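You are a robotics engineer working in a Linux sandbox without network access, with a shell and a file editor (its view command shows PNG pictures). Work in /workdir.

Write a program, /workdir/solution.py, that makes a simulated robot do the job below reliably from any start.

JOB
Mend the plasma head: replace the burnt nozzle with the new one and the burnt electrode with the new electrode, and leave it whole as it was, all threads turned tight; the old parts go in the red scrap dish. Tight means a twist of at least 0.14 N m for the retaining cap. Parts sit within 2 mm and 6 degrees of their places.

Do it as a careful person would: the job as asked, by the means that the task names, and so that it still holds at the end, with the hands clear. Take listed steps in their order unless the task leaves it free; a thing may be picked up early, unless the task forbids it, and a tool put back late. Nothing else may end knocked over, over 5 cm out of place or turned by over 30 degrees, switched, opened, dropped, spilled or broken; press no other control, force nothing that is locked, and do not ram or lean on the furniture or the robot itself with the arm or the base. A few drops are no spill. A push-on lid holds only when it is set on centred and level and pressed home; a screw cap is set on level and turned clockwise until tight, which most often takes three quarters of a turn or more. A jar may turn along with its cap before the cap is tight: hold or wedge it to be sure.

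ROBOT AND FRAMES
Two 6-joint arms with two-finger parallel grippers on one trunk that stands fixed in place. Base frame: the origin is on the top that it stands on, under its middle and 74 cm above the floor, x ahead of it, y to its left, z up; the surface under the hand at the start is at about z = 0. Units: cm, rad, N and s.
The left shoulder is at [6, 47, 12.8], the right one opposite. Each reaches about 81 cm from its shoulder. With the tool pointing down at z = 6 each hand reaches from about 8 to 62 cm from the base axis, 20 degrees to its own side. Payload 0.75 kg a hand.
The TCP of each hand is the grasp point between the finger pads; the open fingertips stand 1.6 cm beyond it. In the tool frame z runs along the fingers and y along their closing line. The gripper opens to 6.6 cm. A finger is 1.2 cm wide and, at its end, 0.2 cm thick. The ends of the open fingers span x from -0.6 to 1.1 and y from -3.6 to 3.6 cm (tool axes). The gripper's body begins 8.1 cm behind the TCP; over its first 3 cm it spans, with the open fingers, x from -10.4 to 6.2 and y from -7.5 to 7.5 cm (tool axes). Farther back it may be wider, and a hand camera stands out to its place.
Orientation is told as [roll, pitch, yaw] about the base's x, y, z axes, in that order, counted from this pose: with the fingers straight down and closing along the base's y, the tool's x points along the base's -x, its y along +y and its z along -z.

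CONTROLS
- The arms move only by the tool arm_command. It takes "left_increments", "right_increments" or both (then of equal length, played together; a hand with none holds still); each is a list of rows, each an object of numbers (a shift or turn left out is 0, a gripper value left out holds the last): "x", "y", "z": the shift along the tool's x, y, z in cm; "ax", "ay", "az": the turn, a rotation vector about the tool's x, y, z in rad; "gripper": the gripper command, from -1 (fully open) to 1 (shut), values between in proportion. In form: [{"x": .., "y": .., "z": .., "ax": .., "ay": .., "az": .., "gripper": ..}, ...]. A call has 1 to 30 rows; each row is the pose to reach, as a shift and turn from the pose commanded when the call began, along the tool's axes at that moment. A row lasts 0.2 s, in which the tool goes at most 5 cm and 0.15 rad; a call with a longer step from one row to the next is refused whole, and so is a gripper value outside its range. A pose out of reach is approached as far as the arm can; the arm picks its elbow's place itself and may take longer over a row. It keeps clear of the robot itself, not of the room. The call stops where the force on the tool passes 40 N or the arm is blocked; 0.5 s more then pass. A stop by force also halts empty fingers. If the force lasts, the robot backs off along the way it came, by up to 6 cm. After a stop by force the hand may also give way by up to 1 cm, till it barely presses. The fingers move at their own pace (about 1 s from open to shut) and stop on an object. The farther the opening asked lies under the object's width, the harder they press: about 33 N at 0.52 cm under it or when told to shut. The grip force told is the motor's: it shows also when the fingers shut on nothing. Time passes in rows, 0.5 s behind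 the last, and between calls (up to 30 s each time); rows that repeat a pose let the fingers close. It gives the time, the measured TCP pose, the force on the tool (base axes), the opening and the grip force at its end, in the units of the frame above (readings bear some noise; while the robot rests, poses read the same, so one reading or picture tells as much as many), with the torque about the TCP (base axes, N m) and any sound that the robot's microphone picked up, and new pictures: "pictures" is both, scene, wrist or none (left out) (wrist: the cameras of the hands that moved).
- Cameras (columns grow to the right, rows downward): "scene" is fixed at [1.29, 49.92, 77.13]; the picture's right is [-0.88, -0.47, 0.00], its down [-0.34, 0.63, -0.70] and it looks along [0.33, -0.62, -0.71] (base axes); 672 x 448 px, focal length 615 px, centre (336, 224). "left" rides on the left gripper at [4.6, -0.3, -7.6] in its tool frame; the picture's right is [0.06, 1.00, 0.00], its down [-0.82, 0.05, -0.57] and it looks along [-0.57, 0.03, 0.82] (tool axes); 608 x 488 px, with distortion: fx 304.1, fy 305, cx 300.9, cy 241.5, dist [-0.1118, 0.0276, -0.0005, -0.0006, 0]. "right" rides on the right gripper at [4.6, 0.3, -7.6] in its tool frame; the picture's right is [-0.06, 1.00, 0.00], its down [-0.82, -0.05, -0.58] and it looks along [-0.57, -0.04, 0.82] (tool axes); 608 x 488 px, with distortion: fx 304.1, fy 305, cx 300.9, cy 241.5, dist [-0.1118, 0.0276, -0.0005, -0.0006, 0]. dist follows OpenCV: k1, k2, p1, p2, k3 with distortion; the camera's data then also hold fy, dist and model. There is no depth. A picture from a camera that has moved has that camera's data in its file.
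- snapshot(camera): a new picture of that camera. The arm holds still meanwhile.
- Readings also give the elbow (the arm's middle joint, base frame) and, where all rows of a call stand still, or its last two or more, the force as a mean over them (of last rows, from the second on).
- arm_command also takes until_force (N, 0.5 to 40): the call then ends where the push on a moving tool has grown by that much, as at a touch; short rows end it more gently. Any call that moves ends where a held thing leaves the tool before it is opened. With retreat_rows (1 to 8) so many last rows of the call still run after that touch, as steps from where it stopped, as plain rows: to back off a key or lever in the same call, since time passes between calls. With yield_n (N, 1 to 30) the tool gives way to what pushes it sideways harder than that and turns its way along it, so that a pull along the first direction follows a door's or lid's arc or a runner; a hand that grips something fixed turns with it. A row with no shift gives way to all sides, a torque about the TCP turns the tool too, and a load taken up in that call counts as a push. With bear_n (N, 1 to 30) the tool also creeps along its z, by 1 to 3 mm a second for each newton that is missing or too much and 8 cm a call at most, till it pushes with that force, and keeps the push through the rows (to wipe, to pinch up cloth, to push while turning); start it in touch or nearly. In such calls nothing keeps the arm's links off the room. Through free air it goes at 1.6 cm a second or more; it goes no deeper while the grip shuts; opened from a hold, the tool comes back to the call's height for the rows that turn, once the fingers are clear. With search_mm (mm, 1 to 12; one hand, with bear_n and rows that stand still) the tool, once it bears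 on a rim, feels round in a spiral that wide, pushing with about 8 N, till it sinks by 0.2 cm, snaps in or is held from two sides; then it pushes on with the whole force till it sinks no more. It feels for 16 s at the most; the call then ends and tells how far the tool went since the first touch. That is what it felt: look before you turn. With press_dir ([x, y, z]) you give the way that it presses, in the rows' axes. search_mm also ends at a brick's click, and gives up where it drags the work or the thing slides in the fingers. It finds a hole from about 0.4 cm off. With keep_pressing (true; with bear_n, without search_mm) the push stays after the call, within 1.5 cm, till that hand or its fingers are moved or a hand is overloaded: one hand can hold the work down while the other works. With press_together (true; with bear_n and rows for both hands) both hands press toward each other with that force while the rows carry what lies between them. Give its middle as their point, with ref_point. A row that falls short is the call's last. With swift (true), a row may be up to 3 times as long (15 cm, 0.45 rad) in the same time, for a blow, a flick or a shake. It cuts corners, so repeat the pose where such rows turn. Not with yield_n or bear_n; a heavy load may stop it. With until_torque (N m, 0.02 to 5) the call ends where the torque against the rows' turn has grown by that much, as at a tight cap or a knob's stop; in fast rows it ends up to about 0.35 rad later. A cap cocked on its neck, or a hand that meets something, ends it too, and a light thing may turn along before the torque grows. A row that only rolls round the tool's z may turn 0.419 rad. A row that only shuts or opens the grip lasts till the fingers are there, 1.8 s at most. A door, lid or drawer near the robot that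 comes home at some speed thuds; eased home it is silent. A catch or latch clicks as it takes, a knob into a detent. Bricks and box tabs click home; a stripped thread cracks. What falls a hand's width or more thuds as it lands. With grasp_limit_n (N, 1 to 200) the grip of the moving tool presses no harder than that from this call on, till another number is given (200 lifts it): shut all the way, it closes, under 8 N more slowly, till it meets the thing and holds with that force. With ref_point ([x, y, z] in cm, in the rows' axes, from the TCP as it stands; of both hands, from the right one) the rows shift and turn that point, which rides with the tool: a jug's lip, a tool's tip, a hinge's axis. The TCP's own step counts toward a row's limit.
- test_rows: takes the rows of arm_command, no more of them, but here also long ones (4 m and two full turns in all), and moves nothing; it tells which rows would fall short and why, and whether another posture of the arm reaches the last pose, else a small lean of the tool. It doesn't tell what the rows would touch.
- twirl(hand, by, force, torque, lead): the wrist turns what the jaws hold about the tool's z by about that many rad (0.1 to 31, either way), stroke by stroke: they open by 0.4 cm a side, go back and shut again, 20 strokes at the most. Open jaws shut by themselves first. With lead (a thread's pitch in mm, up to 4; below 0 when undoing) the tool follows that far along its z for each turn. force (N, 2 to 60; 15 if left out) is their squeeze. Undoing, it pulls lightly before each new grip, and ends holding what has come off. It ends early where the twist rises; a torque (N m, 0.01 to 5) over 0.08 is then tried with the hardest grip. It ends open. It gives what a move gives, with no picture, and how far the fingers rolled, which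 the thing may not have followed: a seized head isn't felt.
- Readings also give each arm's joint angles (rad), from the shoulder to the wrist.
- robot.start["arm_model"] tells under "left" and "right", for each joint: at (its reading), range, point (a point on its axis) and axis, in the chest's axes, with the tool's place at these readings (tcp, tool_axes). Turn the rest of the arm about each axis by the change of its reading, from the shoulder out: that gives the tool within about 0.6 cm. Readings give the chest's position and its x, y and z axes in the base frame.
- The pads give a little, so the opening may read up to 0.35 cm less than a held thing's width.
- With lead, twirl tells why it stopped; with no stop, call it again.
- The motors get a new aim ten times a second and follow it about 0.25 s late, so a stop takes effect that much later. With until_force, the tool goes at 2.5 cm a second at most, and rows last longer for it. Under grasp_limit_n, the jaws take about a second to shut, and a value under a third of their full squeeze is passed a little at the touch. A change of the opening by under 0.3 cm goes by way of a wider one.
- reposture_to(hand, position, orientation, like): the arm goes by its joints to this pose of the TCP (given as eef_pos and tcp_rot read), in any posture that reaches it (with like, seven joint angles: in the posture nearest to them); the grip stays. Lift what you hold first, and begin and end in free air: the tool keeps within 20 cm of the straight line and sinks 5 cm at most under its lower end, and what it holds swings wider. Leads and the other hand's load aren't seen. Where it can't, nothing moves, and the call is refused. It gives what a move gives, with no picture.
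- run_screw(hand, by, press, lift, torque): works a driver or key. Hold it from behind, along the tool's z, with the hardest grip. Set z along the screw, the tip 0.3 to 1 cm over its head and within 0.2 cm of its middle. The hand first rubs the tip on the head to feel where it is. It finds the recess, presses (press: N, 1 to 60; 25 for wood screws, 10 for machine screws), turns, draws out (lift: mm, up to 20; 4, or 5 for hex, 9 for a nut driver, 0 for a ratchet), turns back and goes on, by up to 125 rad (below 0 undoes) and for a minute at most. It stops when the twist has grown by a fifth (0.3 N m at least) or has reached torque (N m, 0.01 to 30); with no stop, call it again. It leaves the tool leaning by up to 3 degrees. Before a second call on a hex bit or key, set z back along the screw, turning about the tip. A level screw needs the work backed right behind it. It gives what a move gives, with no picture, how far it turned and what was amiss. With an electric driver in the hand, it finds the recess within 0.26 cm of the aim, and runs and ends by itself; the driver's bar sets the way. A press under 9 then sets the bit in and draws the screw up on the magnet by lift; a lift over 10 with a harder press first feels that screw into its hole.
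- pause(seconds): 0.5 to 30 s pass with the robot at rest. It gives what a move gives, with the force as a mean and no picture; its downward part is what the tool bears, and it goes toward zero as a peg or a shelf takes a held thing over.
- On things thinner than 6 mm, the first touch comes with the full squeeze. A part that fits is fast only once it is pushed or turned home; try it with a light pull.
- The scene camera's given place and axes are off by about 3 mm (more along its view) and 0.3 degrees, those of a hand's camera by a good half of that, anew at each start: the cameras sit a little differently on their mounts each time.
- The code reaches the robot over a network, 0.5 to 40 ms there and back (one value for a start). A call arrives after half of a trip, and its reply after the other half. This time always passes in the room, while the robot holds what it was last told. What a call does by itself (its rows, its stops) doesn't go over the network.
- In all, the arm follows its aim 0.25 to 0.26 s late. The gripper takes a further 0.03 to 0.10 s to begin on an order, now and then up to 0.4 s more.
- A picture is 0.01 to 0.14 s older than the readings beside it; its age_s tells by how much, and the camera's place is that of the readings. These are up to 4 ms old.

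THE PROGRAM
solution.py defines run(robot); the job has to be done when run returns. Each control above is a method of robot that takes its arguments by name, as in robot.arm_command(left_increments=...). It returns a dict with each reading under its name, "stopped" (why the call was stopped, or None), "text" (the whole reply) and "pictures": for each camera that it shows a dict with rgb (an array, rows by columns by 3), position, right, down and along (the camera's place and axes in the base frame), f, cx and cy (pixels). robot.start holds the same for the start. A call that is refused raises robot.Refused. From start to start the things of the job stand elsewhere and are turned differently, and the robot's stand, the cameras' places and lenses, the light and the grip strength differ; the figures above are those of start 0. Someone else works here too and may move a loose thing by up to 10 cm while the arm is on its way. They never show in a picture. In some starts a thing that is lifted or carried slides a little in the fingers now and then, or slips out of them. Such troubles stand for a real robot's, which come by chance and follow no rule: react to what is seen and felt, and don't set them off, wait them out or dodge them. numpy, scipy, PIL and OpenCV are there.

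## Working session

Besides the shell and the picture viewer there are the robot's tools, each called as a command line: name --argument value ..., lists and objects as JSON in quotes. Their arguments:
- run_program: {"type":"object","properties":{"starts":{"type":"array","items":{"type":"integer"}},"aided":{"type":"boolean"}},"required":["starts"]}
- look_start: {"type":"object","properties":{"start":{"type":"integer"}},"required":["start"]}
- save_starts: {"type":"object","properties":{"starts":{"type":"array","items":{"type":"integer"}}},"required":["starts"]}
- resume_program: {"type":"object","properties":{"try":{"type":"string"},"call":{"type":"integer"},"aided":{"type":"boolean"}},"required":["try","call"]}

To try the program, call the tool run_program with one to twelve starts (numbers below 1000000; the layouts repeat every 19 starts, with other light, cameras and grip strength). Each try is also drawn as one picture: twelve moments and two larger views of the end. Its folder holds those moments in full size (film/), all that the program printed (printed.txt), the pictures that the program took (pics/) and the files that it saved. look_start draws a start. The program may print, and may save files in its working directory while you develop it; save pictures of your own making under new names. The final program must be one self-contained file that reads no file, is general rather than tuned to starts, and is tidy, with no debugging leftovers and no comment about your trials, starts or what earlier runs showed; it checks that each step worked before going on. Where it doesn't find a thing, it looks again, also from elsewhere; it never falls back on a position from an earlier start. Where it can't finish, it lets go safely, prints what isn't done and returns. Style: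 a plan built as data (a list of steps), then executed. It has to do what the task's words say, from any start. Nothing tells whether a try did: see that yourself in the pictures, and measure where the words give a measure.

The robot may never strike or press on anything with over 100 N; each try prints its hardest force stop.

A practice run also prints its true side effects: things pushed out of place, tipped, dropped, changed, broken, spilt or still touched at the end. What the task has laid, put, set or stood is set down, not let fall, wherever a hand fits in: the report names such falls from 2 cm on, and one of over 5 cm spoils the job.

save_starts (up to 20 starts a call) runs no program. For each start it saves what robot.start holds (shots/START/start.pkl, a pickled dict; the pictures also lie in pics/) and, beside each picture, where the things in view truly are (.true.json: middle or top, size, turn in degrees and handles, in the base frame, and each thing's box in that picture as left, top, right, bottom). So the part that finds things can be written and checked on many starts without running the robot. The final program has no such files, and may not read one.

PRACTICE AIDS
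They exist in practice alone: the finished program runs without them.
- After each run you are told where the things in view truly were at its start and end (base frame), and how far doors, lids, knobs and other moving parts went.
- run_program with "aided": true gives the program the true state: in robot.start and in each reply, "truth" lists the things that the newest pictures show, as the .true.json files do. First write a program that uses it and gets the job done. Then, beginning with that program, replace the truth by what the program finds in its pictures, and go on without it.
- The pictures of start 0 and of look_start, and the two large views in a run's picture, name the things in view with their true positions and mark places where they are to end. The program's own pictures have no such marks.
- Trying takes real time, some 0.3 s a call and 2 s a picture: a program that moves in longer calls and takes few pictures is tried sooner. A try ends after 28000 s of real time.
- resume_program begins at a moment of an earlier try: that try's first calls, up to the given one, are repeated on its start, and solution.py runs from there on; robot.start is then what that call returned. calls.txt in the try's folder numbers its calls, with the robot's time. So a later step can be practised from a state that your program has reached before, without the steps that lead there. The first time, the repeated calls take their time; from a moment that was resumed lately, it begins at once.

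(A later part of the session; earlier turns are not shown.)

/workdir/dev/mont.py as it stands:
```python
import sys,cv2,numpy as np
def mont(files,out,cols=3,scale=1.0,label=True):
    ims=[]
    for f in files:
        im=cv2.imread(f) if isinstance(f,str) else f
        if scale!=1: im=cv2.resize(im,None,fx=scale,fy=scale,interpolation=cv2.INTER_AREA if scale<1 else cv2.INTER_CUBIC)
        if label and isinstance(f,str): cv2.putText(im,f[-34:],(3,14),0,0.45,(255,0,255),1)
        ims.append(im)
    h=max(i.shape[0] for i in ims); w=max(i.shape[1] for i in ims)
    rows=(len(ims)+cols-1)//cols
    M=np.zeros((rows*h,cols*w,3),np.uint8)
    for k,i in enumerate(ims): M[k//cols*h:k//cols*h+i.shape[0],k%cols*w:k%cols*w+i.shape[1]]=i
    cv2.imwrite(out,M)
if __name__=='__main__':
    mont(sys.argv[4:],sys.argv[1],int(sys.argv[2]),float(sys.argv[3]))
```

View /workdir/view/a.png

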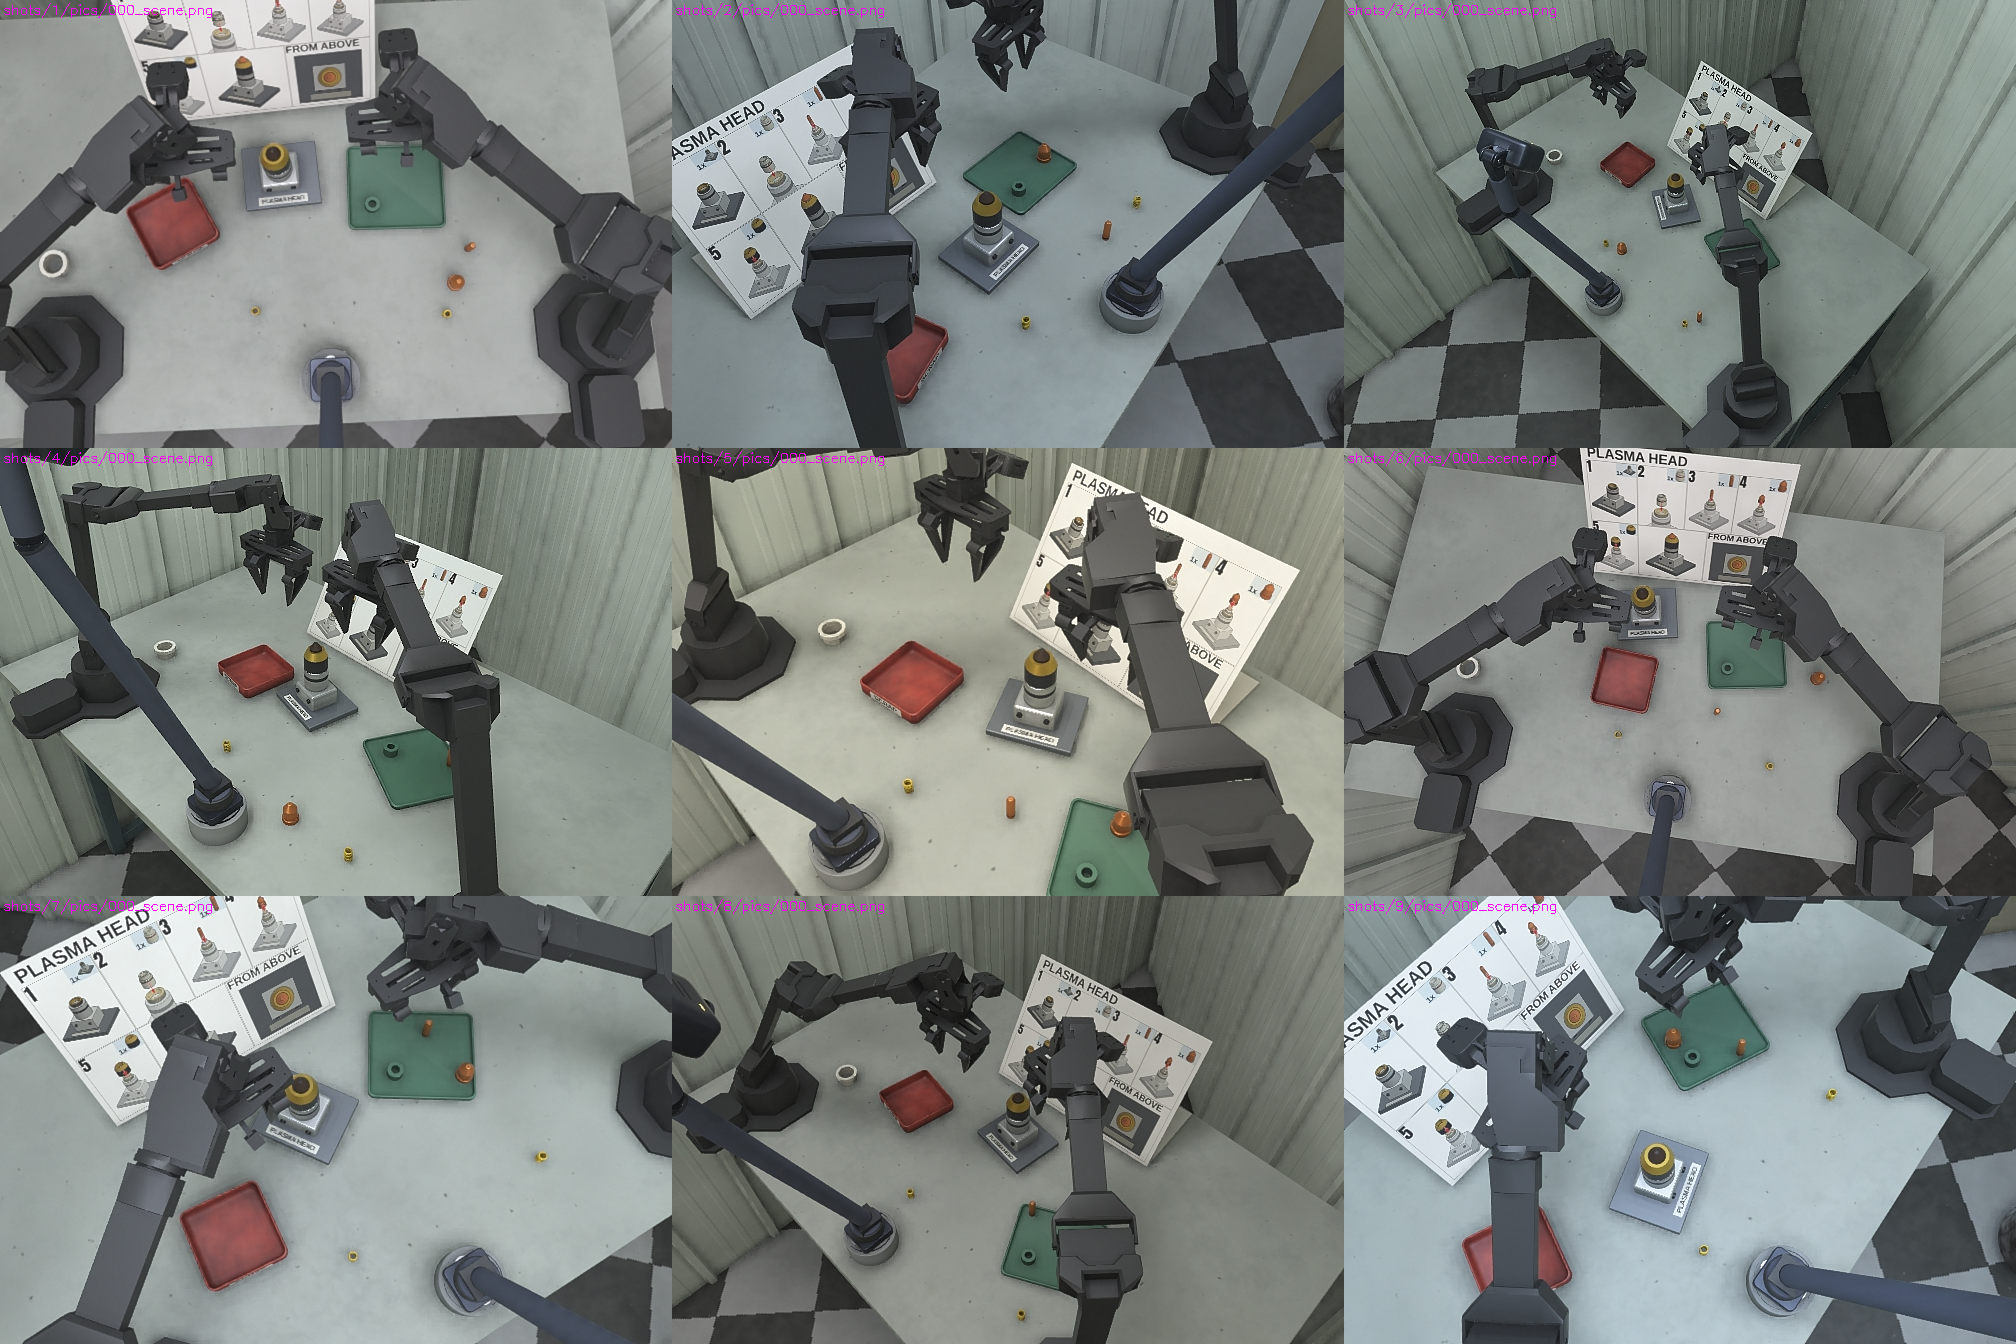

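View /workdir/view/b.png

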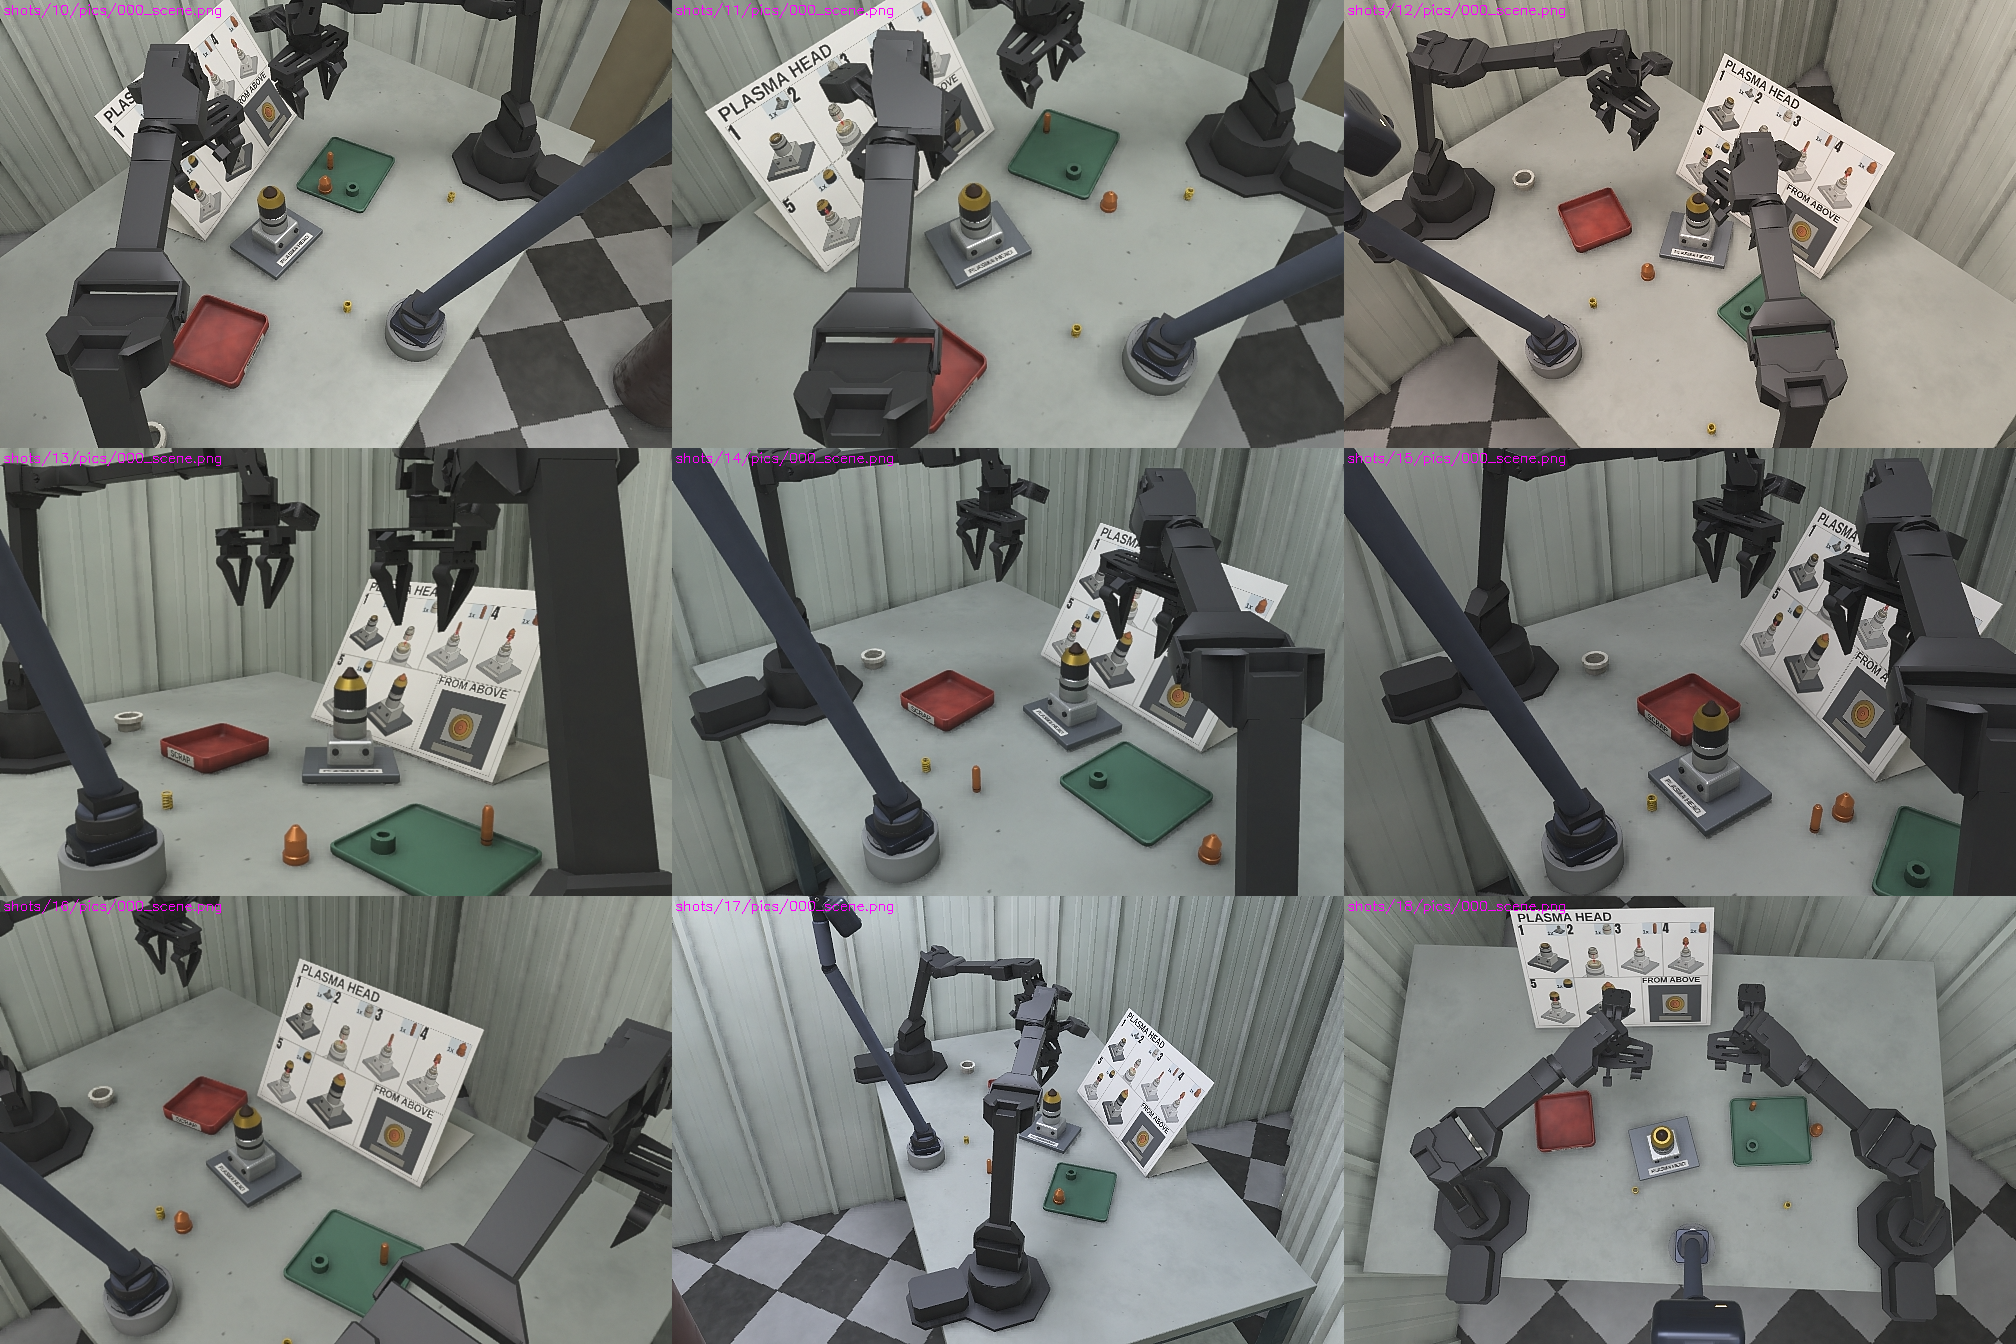

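```bash
cd /workdir; python3 dev/mont.py view/a.png 3 1 shots/{1,2,3,4,5,6,7,8,9}/pics/000_left.png;python3 dev/mont.py view/b.png 3 1 shots/{1,2,3,4,5,6,7,8,9}/pics/000_right.png; python3 -c "
import cv2
im=cv2.imread('shots/0/pics/000_left.png')[::-1,::-1]
cv2.imwrite('view/c.png',cv2.resize(im,None,fx=2.5,fy=2.5,interpolation=cv2.INTER_CUBIC))"
```

```text
(no output)
```

View /workdir/view/a.png

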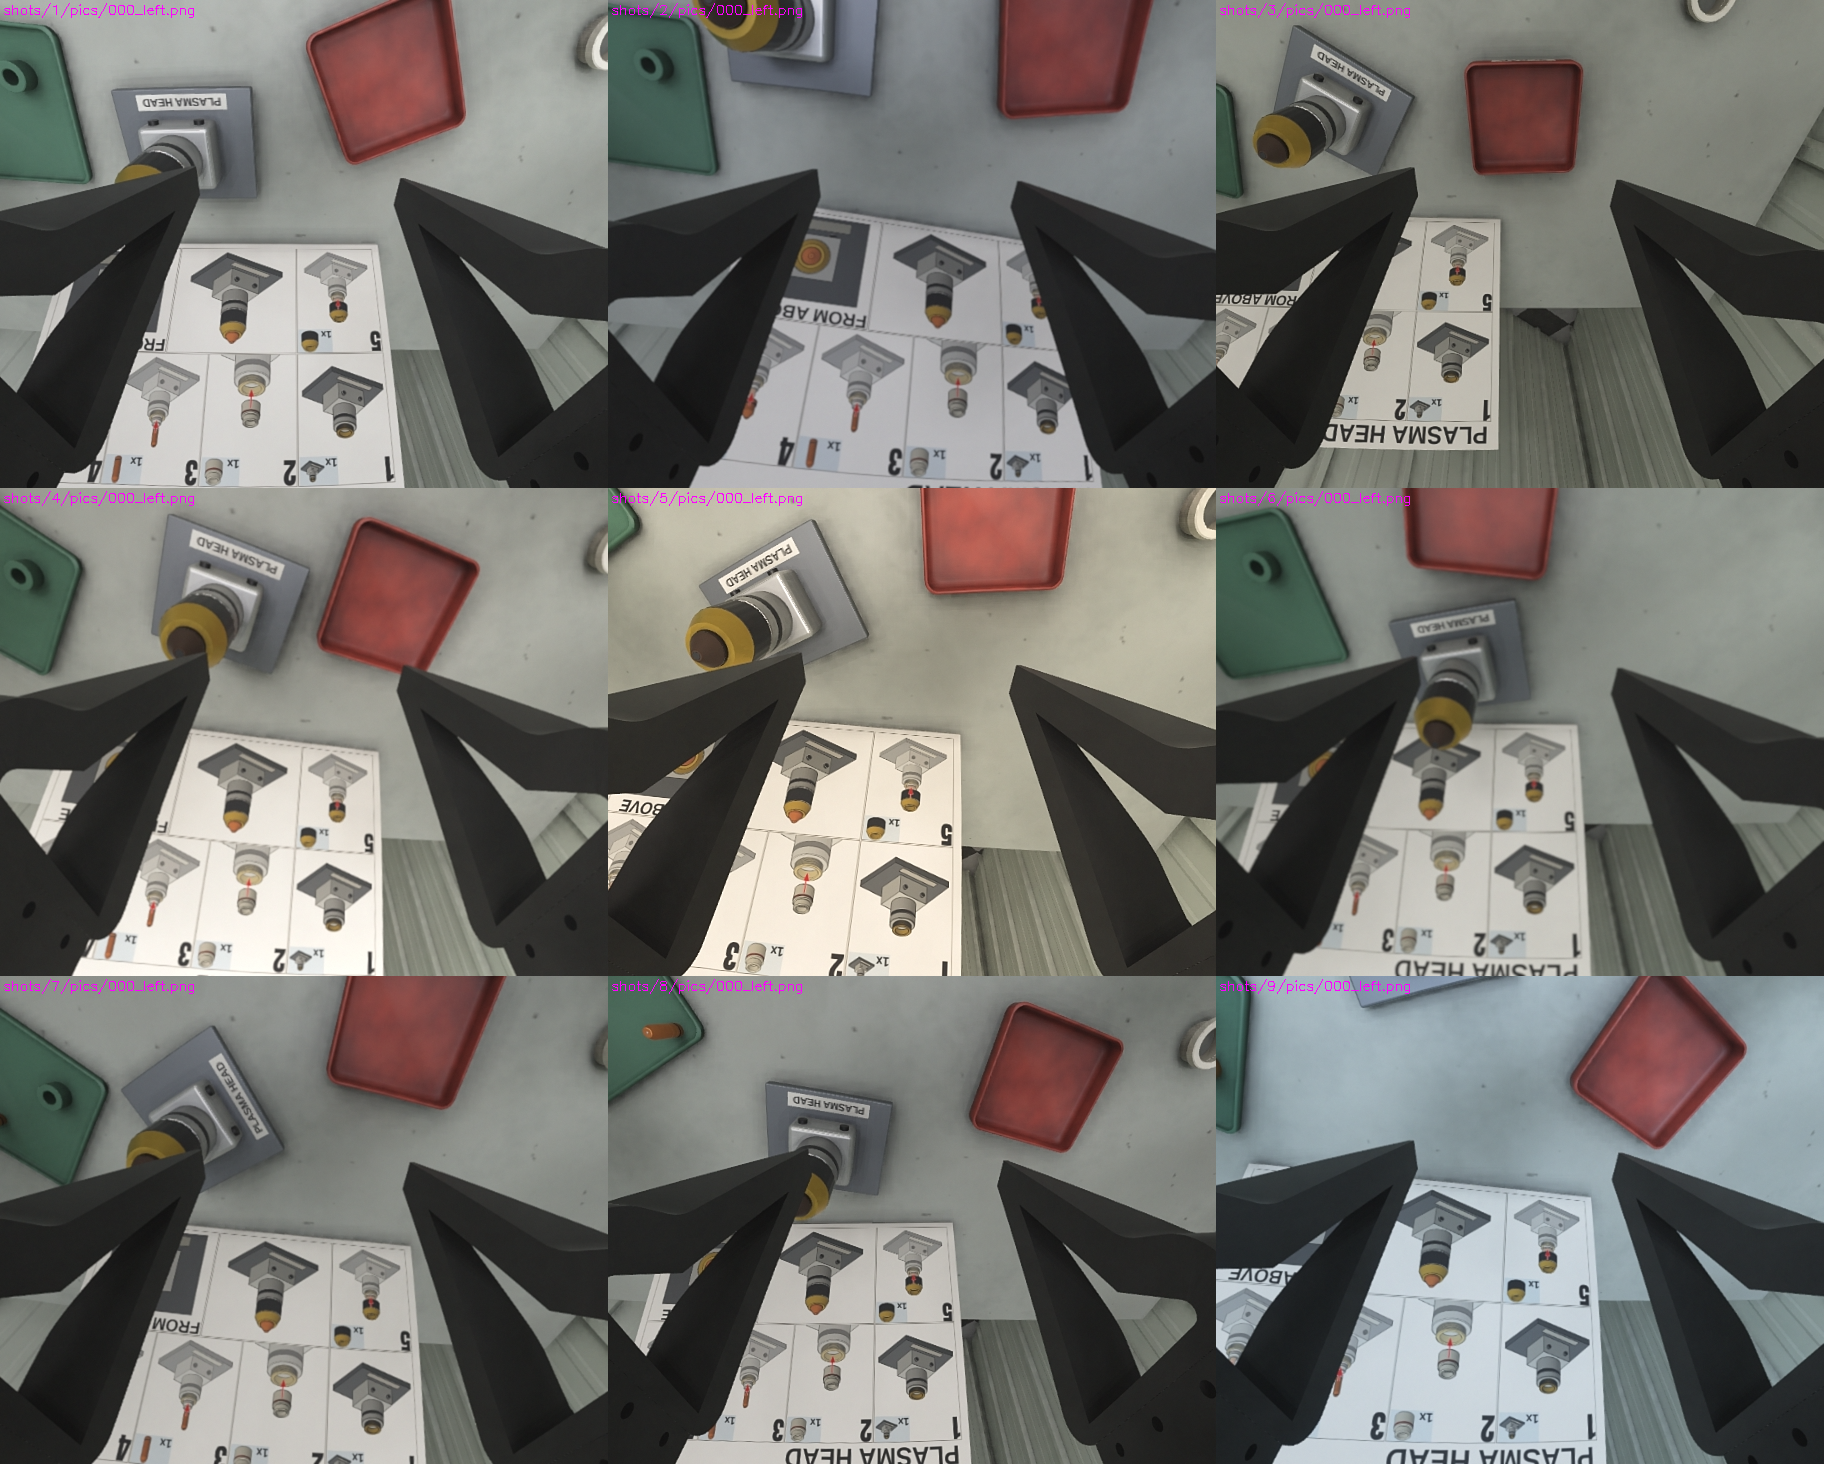

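View /workdir/view/c.png

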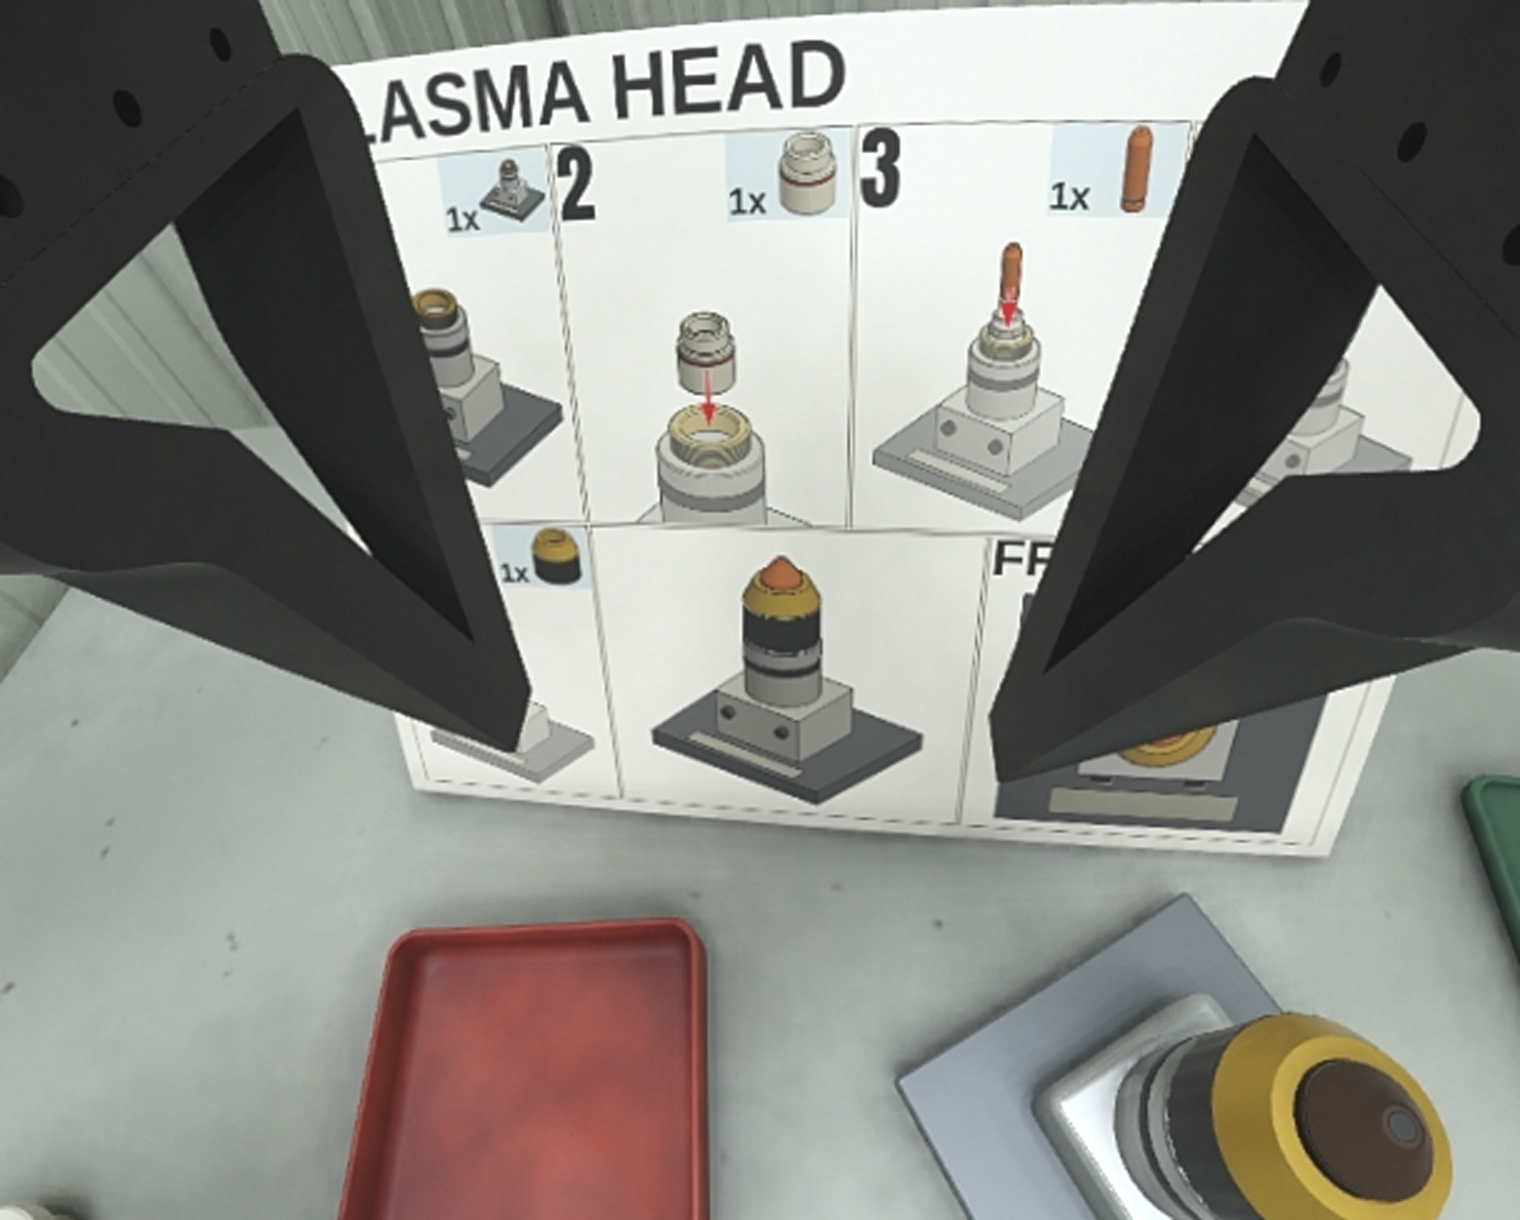

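```bash
cd /workdir; cat > dev/xlib.py <<'E'
import numpy as np, pickle, cv2, time, os
from scipy.spatial.transform import Rotation as Rot
R0=np.diag([-1.,1.,-1.])
def rpy2R(r): return Rot.from_euler('xyz',r).as_matrix()@R0
def R2rpy(R): return Rot.from_matrix(R@R0).as_euler('xyz')
def tool(yaw=0,lean=0,roll=0):
    return Rot.from_euler('xyz',[roll,-lean,yaw]).as_matrix()@R0
class X:
    def __init__(s,robot):
        s.r=robot; s.last=robot.start; s.log=[('start',{},robot.start)]
        s.cmd={h:s.pose(h) for h in('left','right')}
    def pose(s,h): return np.array(s.last[h+'_eef_pos'],float),rpy2R(s.last[h+'_tcp_rot'])
    def call(s,name,**k):
        o=getattr(s.r,name)(**k); s.log.append((name,k,o))
        if 'left_eef_pos' in o or 'right_eef_pos' in o: s.last={**s.last,**o}
        return o
    def save(s): pickle.dump(s.log,open('log.pkl','wb'))
    def go(s,h,p,R=None,grip=None,step=3.,astep=.12,hold=0,verbose=False,**k):
        p0,Ra=s.cmd[h]; R=Ra if R is None else R; p=np.array(p,float)
        rv=Rot.from_matrix(Ra.T@R).as_rotvec(); d=Ra.T@(p-p0)
        n=int(max(1,np.ceil(np.linalg.norm(d)/step),np.ceil(np.linalg.norm(rv)/astep)))
        if n+hold>30:
            s.go(h,(p0+p)/2,Ra@Rot.from_rotvec(rv/2).as_matrix(),grip,step,astep)
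            return s.go(h,p,R,grip,step,astep,hold,verbose,**k)
        rows=[]
        for i in list(range(1,n+1))+[n]*hold:
            t=i/n; row=dict(zip(('x','y','z','ax','ay','az'),map(float,[*(d*t),*(rv*t)])))
            if grip is not None: row['gripper']=grip
            rows.append(row)
        o=s.call('arm_command',**{h+'_increments':rows},**k); s.cmd[h]=(p,R)
        q,Q=s.pose(h)
        print(h,'t',o['clock'],'cmd',p.round(2),'err',(q-p).round(2),'rot',np.degrees(Rot.from_matrix(Q@R.T).as_rotvec()).round(2),'F',o.get(h+'_wrist_force'),'w',o.get(h+'_gripper_width'),o['stopped'])
        if verbose: print(o['text'])
        return o
E
cat > dev/e1.py <<'E'
def run(robot):
    x=X(robot); print(os.getcwd(), os.listdir('.'), os.cpu_count())
    H=np.array([30.6,-2.8,0])
    try:
        x.go('left',[22,28,28],verbose=True)
        az=np.arctan2(H[1]+47,H[0]-6)
        u=np.array([np.cos(az),np.sin(az),0])
        x.go('right',H+[0,0,26]-8*u,tool(az,0),pictures='both',verbose=True)
        x.go('right',H+[0,0,21]-2*u,tool(az,0),pictures='wrist')
        x.go('right',H+[0,0,19]-0*u,tool(az,0),pictures='wrist')
        x.go('right',H+[0,0,19]-0*u,tool(az-.7,0),pictures='wrist')
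        x.go('right',H+[0,0,19]-0*u,tool(az-1.4,0),pictures='wrist')
        x.go('right',H+[0,0,19]-0*u,tool(az+.7,0),pictures='wrist')
        x.go('right',H+[0,0,19]-3*u,tool(az,0.4),pictures='wrist')
        x.go('right',H+[0,0,16]-6*u,tool(az,0.8),pictures='wrist')
        x.go('right',H+[0,0,12]-7*u,tool(az,0.8),pictures='both')
        x.go('right',H+[0,0,19]-3*u,tool(az,0.4),pictures='wrist')
        for i in range(8):
            x.go('right',x.cmd['right'][0]+[0.1,0,0])
        for i in range(12):
            x.go('right',x.cmd['right'][0]+[-0.1,0,0])
        x.go('right',x.cmd['right'][0],hold=3,verbose=True)
        print(x.call('pause',seconds=2)['text'])
        o=x.call('snapshot',camera='right'); print(o['text'],o.keys())
        o=x.call('test_rows',right_increments=[dict(x=-30)]); print(o['text'],o.keys())
    finally: x.save()
E
cat dev/xlib.py dev/e1.py > solution.py
```

```text
(no output)
```

run_program --starts '[0]' --aided true

```text
start 0: the program ran to its end; ended at 38 s after 35 calls; force stops 0; side effects: none; picture: runs/002_start0/film.png
truly, at the start (base frame, cm): plasma head middle [30.6, -2.8, 5.6], turned -59.0 degrees; new electrode middle [34.3, -27.9, 2.8], turned -148.0 degrees; new nozzle middle [20.1, -20.7, 2.0], turned 42.0 degrees; retaining cap middle [30.6, -2.8, 12.3], turned -59.0 degrees; burnt nozzle middle [30.6, -2.8, 13.9], turned -59.0 degrees; red scrap dish top [30.1, 19.6, 0.4], turned -83.0 degrees; head leaflet middle [51.6, 8.1, 13.3], turned -92.0 degrees; red scrap dish middle [30.1, 19.6, 1.4], turned -83.0 degrees; green spares tray middle [36.2, -28.0, 1.2], turned -94.0 degrees; die spring middle [12.0, 3.0, 1.1], turned -85.0 degrees; die spring middle [10.0, -31.0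, 1.1], turned -99.0 degrees; insulating bush middle [22.0, 39.0, 1.3], turned -94.0 degrees
truly, at the end (base frame, cm): plasma head middle [30.6, -2.8, 5.6], turned -59.0 degrees; new nozzle middle [20.1, -20.7, 2.0], turned 42.0 degrees; retaining cap middle [30.6, -2.8, 12.3], turned -59.0 degrees; burnt nozzle middle [30.6, -2.8, 13.9], turned -59.0 degrees; red scrap dish top [30.1, 19.6, 0.4], turned -83.0 degrees; die spring middle [12.0, 3.0, 1.1], turned -85.0 degrees; head leaflet middle [51.6, 8.1, 13.3], turned -92.0 degrees; insulating bush middle [22.0, 39.0, 1.3], turned -94.0 degrees; red scrap dish middle [30.1, 19.6, 1.4], turned -83.0 degrees; green spares tray middle [36.2, -28.0, 1.2], turned -94.0 degrees; die spring middle [10.0, -31.0, 1.1], turned -99.0 degrees
] w 6.59 None
right t 31.9 cmd [29.04 -5.42 19.  ] err [ 0.1   0.06 -0.07] rot [-0.1  -0.18  0.09] F [2.6, 4.8, 3.3] w 6.59 None
right t 32.6 cmd [28.94 -5.42 19.  ] err [ 0.16  0.07 -0.08] rot [-0.1  -0.18  0.09] F [3.4, 3.8, 1.7] w 6.59 None
right t 33.3 cmd [28.84 -5.42 19.  ] err [ 0.2   0.07 -0.09] rot [-0.1  -0.18  0.09] F [3.1, 4.1, 1.9] w 6.59 None
right t 34.0 cmd [28.74 -5.42 19.  ] err [ 0.18  0.07 -0.22] rot [-0.3  -0.07  0.14] F [4.0, 5.3, 2.8] w 6.59 None
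right t 35.3 cmd [28.74 -5.42 19.  ] err [ 0.15  0.08 -0.23] rot [-0.3  -0.07  0.14] F [3.6, 4.6, 2.0] w 6.59 None
clock: 35.3
left_eef_pos: [21.89, 27.99, 27.95]
left_tcp_rot: [0.005, 0.007, 0.0]
left_wrist_force: [1.4, -3.5, 0.4]
left_mean force: [1.53, -1.62, 0.26]
left_ft_torque: [-0.03, -0.02, 0.0]
left_gripper_width: 6.6
left_finger_force: 0.1
left_joint angles: [0.873, -0.347, 0.0, 1.754, 0.002, 1.744, 0.873]
left_elbow: [2.86, 50.37, 42.84]
right_eef_pos: [28.89, -5.34, 18.77]
right_tcp_rot: [-0.004, -0.396, 1.067]
right_wrist_force: [3.6, 4.6, 2.0]
right_mean force: [3.48, 4.5, 2.05]
right_ft_torque: [-0.07, 0.11, -0.02]
right_gripper_width: 6.59
right_finger_force: 0.0
right_joint angles: [1.07, 0.143, 0.0, 1.578, -0.005, 1.028, 0.005]
right_elbow: [10.75, -38.02, 41.56]
right joints allow a turn about the tool's z of: [2.967, -2.967]
chest position: [0.0, -0.01, 12.8]
chest axes: [[1.0, 0.0, 0.0], [0.0, 1.0, 0.0], [0.0, 0.0, 1.0]]
clock: 37.8
left_eef_pos: [21.9, 28.0, 27.97]
left_tcp_rot: [0.005, 0.007, 0.0]
left_wrist_force: [2.0, -2.7, 0.4]
left_mean force: [1.18, -1.87, 0.36]
left_ft_torque: [-0.02, -0.04, 0.04]
left_gripper_width: 6.6
left_finger_force: 0.1
left_joint angles: [0.873, -0.347, 0.0, 1.754, 0.002, 1.744, 0.873]
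left_elbow: [3.01, 50.8, 42.98]
right_eef_pos: [28.86, -5.36, 18.74]
right_tcp_rot: [-0.004, -0.394, 1.068]
right_wrist_force: [2.1, 2.8, 0.3]
right_mean force: [2.78, 3.91, 1.67]
right_ft_torque: [-0.03, 0.08, 0.02]
right_gripper_width: 6.59
right_finger_force: 0.1
right_joint angles: [1.072, 0.141, 0.0, 1.578, -0.005, 1.026, 0.005]
right_elbow: [10.75, -38.02, 41.56]
chest position: [0.0, -0.01, 12.8]
chest axes: [[1.0, 0.0, 0.0], [0.0, 1.0, 0.0], [0.0, 0.0, 1.0]]
taken dict_keys(['stopped', 'text', 'taken', 'truth', 'pictures'])
right hand would fall short: row 1 (row 1: the arm is stretched; short by 16.0 cm and 0.0 rad; no clear posture reaches the last pose from here) dict_keys(['stopped', 'text', 'right hand would fall short', 'truth', 'pictures'])
```

```bash
cd /workdir; ls runs/002_start0 runs/002_start0/pics; head -90 runs/002_start0/printed.txt; cat runs/002_start0/calls.txt | cut -c1-150 | head
```

```text
runs/002_start0:
calls.txt
film
film.png
log.pkl
pics
printed.txt
solution.py

runs/002_start0/pics:
000_left.json
000_left.png
000_right.json
000_right.png
000_scene.json
000_scene.png
002_right.json
002_right.png
002_scene.json
002_scene.png
003_right.json
003_right.png
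004_right.json
004_right.png
005_right.json
005_right.png
006_right.json
006_right.png
008_right.json
008_right.png
009_right.json
009_right.png
011_right.json
011_right.png
012_right.json
012_right.png
012_scene.json
012_scene.png
013_right.json
013_right.png
039_right.json
039_right.png
/workdir/runs/002_start0 ['.link', 'solution.py', 'printed.txt', 'pics'] 2
left t 2.2 cmd [22. 28. 28.] err [ 0.07 -0.35 -0.01] rot [-0.52 -0.17 -0.11] F [3.6, -6.5, 5.1] w 6.6 None
clock: 2.2
left_eef_pos: [22.07, 27.65, 27.99]
left_tcp_rot: [0.003, 0.005, -0.002]
left_wrist_force: [3.6, -6.5, 5.1]
left_ft_torque: [-0.23, -0.09, 0.02]
left_gripper_width: 6.6
left_finger_force: 0.2
left_joint angles: [0.876, -0.337, 0.0, 1.745, 0.003, 1.742, 0.874]
left_elbow: [3.38, 50.13, 43.14]
right_eef_pos: [31.4, -16.42, 25.93]
right_tcp_rot: [-0.009, 0.007, 0.002]
right_wrist_force: [0.9, -0.5, 1.1]
right_ft_torque: [-0.11, 0.04, -0.01]
right_gripper_width: 6.59
right_finger_force: 0.1
right_joint angles: [0.878, 0.148, 0.0, 1.279, 0.0, 1.726, 0.876]
right_elbow: [12.57, -39.1, 41.75]
left joints allow a turn about the tool's z of: [3.84, -2.094]
chest position: [0.0, -0.01, 12.8]
chest axes: [[1.0, 0.0, 0.0], [0.0, 1.0, 0.0], [0.0, 0.0, 1.0]]
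right t 4.5 cmd [26.71 -9.79 26.  ] err [ 0.06 -0.3   0.16] rot [ 0.16 -0.42 -0.57] F [-4.3, -10.0, -7.2] w 6.59 None
clock: 4.5
left_eef_pos: [22.01, 27.73, 27.94]
left_tcp_rot: [0.005, 0.007, -0.002]
left_wrist_force: [4.9, -6.8, 4.3]
left_ft_torque: [-0.16, -0.09, 0.04]
left_gripper_width: 6.6
left_finger_force: 0.0
left_joint angles: [0.876, -0.34, 0.0, 1.749, 0.003, 1.742, 0.874]
left_elbow: [3.24, 50.67, 42.81]
right_eef_pos: [26.77, -10.09, 26.16]
right_tcp_rot: [-0.005, -0.006, 1.053]
right_wrist_force: [-4.3, -10.0, -7.2]
right_ft_torque: [0.11, -0.17, -0.02]
right_gripper_width: 6.59
right_finger_force: 0.0
right_joint angles: [1.061, 0.236, 0.0, 1.15, -0.005, 1.752, 0.007]
right_elbow: [12.13, -35.45, 40.5]
right joints allow a turn about the tool's z of: [2.967, -2.967]
chest position: [0.0, -0.01, 12.8]
chest axes: [[1.0, 0.0, 0.0], [0.0, 1.0, 0.0], [0.0, 0.0, 1.0]]
right t 5.6 cmd [29.63 -4.55 21.  ] err [ 0.06 -0.36  0.33] rot [-0.39 -0.11 -0.28] F [-4.8, -11.6, -4.2] w 6.59 None
right t 6.3 cmd [30.6 -2.8 19. ] err [-0.01 -0.44  0.3 ] rot [-0.39 -0.11 -0.22] F [-6.0, -11.6, -4.5] w 6.59 None
right t 8.3 cmd [30.6 -2.8 19. ] err [ 0.12 -0.11  0.15] rot [-0.17 -0.37  0.23] F [0.0, 0.5, 2.4] w 6.59 None
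right t 10.0 cmd [30.6 -2.8 19. ] err [ 0.06 -0.12  0.1 ] rot [-0.2  -0.23  0.12] F [-1.8, -4.4, 0.0] w 6.59 None
right t 14.1 cmd [30.6 -2.8 19. ] err [0.05 0.01 0.03] rot [-0.06 -0.3  -0.51] F [3.4, 5.1, 4.6] w 6.59 None
right t 16.0 cmd [29.14 -5.42 19.  ] err [ 0.09  0.14 -0.98] rot [-1.23  0.5   0.11] F [6.0, 9.1, 2.3] w 6.59 None
right t 17.4 cmd [27.68 -8.04 16.  ] err [ 0.12  0.15 -0.7 ] rot [-1.18  0.24 -0.25] F [5.3, 6.9, -0.1] w 6.59 None
right t 18.3 cmd [27.2  -8.92 12.  ] err [-0.07  0.06  0.64] rot [ 0.48 -0.67 -0.25] F [0.3, -0.1, 4.7] w 6.59 None
right t 19.6 cmd [29.14 -5.42 19.  ] err [-0.09 -0.11 -0.02] rot [ 0.42 -0.54  0.06] F [-3.6, -7.2, -2.8] w 6.59 None
right t 20.4 cmd [29.24 -5.42 19.  ] err [-0.19 -0.07  0.04] rot [ 0.17 -0.4   0.06] F [-3.9, -7.3, -2.6] w 6.59 None
right t 21.1 cmd [29.34 -5.42 19.  ] err [-0.16 -0.08  0.06] rot [ 0.17 -0.4   0.06] F [-5.0, -8.3, -3.7] w 6.59 None
right t 21.8 cmd [29.44 -5.42 19.  ] err [-0.21 -0.12  0.07] rot [ 0.17 -0.4   0.06] F [-5.2, -7.4, -3.0] w 6.59 None
right t 22.5 cmd [29.54 -5.42 19.  ] err [-0.15 -0.13  0.11] rot [ 0.17 -0.4   0.06] F [-5.0, -8.0, -3.8] w 6.59 None
right t 23.2 cmd [29.64 -5.42 19.  ] err [-0.23 -0.11  0.13] rot [ 0.17 -0.4   0.06] F [-5.8, -8.4, -3.8] w 6.59 None
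right t 23.9 cmd [29.74 -5.42 19.  ] err [-0.22 -0.12  0.16] rot [ 0.17 -0.4   0.06] F [-5.1, -8.4, -3.5] w 6.59 None
right t 24.7 cmd [29.84 -5.42 19.  ] err [-0.18 -0.11  0.16] rot [ 0.17 -0.4   0.06] F [-5.5, -7.5, -3.6] w 6.59 None
right t 25.4 cmd [29.94 -5.42 19.  ] err [-0.23 -0.13  0.17] rot [ 0.17 -0.4   0.06] F [-4.4, -8.3, -3.7] w 6.59 None
right t 26.1 cmd [29.84 -5.42 19.  ] err [-0.11 -0.12  0.19] rot [ 0.17 -0.4   0.06] F [-3.1, -6.4, -3.1] w 6.59 None
right t 26.8 cmd [29.74 -5.42 19.  ] err [-0.01 -0.11  0.19] rot [ 0.17 -0.4   0.06] F [-2.4, -3.2, 0.3] w 6.59 None
right t 27.5 cmd [29.64 -5.42 19.  ] err [ 0.09 -0.11  0.2 ] rot [ 0.17 -0.4   0.06] F [-3.0, -6.1, -2.1] w 6.59 None
right t 28.3 cmd [29.54 -5.42 19.  ] err [ 0.17 -0.09  0.2 ] rot [ 0.17 -0.4   0.06] F [-1.0, -2.1, -0.6] w 6.59 None
right t 29.0 cmd [29.44 -5.42 19.  ] err [ 0.24 -0.09  0.2 ] rot [ 0.22 -0.3   0.11] F [-1.0, -3.0, -1.1] w 6.59 None
right t 29.7 cmd [29.34 -5.42 19.  ] err [ 0.19 -0.01  0.19] rot [ 0.22 -0.3   0.11] F [0.8, 0.6, 1.3] w 6.59 None
right t 30.4 cmd [29.24 -5.42 19.  ] err [0.13 0.08 0.16] rot [ 0.27 -0.33  0.05] F [2.3, 2.1, 1.7] w 6.59 None
right t 31.1 cmd [29.14 -5.42 19.  ] err [0.15 0.08 0.11] rot [ 0.15 -0.32  0.09] F [3.4, 4.4, 2.5] w 6.59 None
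right t 31.9 cmd [29.04 -5.42 19.  ] err [ 0.1   0.06 -0.07] rot [-0.1  -0.18  0.09] F [2.6, 4.8, 3.3] w 6.59 None
right t 32.6 cmd [28.94 -5.42 19.  ] err [ 0.16  0.07 -0.08] rot [-0.1  -0.18  0.09] F [3.4, 3.8, 1.7] w 6.59 None
right t 33.3 cmd [28.84 -5.42 19.  ] err [ 0.2   0.07 -0.09] rot [-0.1  -0.18  0.09] F [3.1, 4.1, 1.9] w 6.59 None
right t 34.0 cmd [28.74 -5.42 19.  ] err [ 0.18  0.07 -0.22] rot [-0.3  -0.07  0.14] F [4.0, 5.3, 2.8] w 6.59 None
right t 35.3 cmd [28.74 -5.42 19.  ] err [ 0.15  0.08 -0.23] rot [-0.3  -0.07  0.14] F [3.6, 4.6, 2.0] w 6.59 None
clock: 35.3
left_eef_pos: [21.89, 27.99, 27.95]
left_tcp_rot: [0.005, 0.007, 0.0]
left_wrist_force: [1.4, -3.5, 0.4]
left_mean force: [1.53, -1.62, 0.26]
left_ft_torque: [-0.03, -0.02, 0.0]
left_gripper_width: 6.6
left_finger_force: 0.1
left_joint angles: [0.873, -0.347, 0.0, 1.754, 0.002, 1.744, 0.873]
left_elbow: [2.86, 50.37, 42.84]
right_eef_pos: [28.89, -5.34, 18.77]
right_tcp_rot: [-0.004, -0.396, 1.067]
right_wrist_force: [3.6, 4.6, 2.0]
right_mean force: [3.48, 4.5, 2.05]
right_ft_torque: [-0.07, 0.11, -0.02]
right_gripper_width: 6.59
right_finger_force: 0.0
1 2.2 s arm_command
2 4.5 s arm_command
3 5.6 s arm_command
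4 6.3 s arm_command
5 8.3 s arm_command
6 10.0 s arm_command
7 14.1 s arm_command
8 16.0 s arm_command
9 17.4 s arm_command
10 18.3 s arm_command
```

```bash
cd /workdir; python3 dev/mont.py view/a.png 3 1 runs/002_start0/pics/{002,003,004,005,006,008,009,011,012}_right.png
```

```text
(no output)
```

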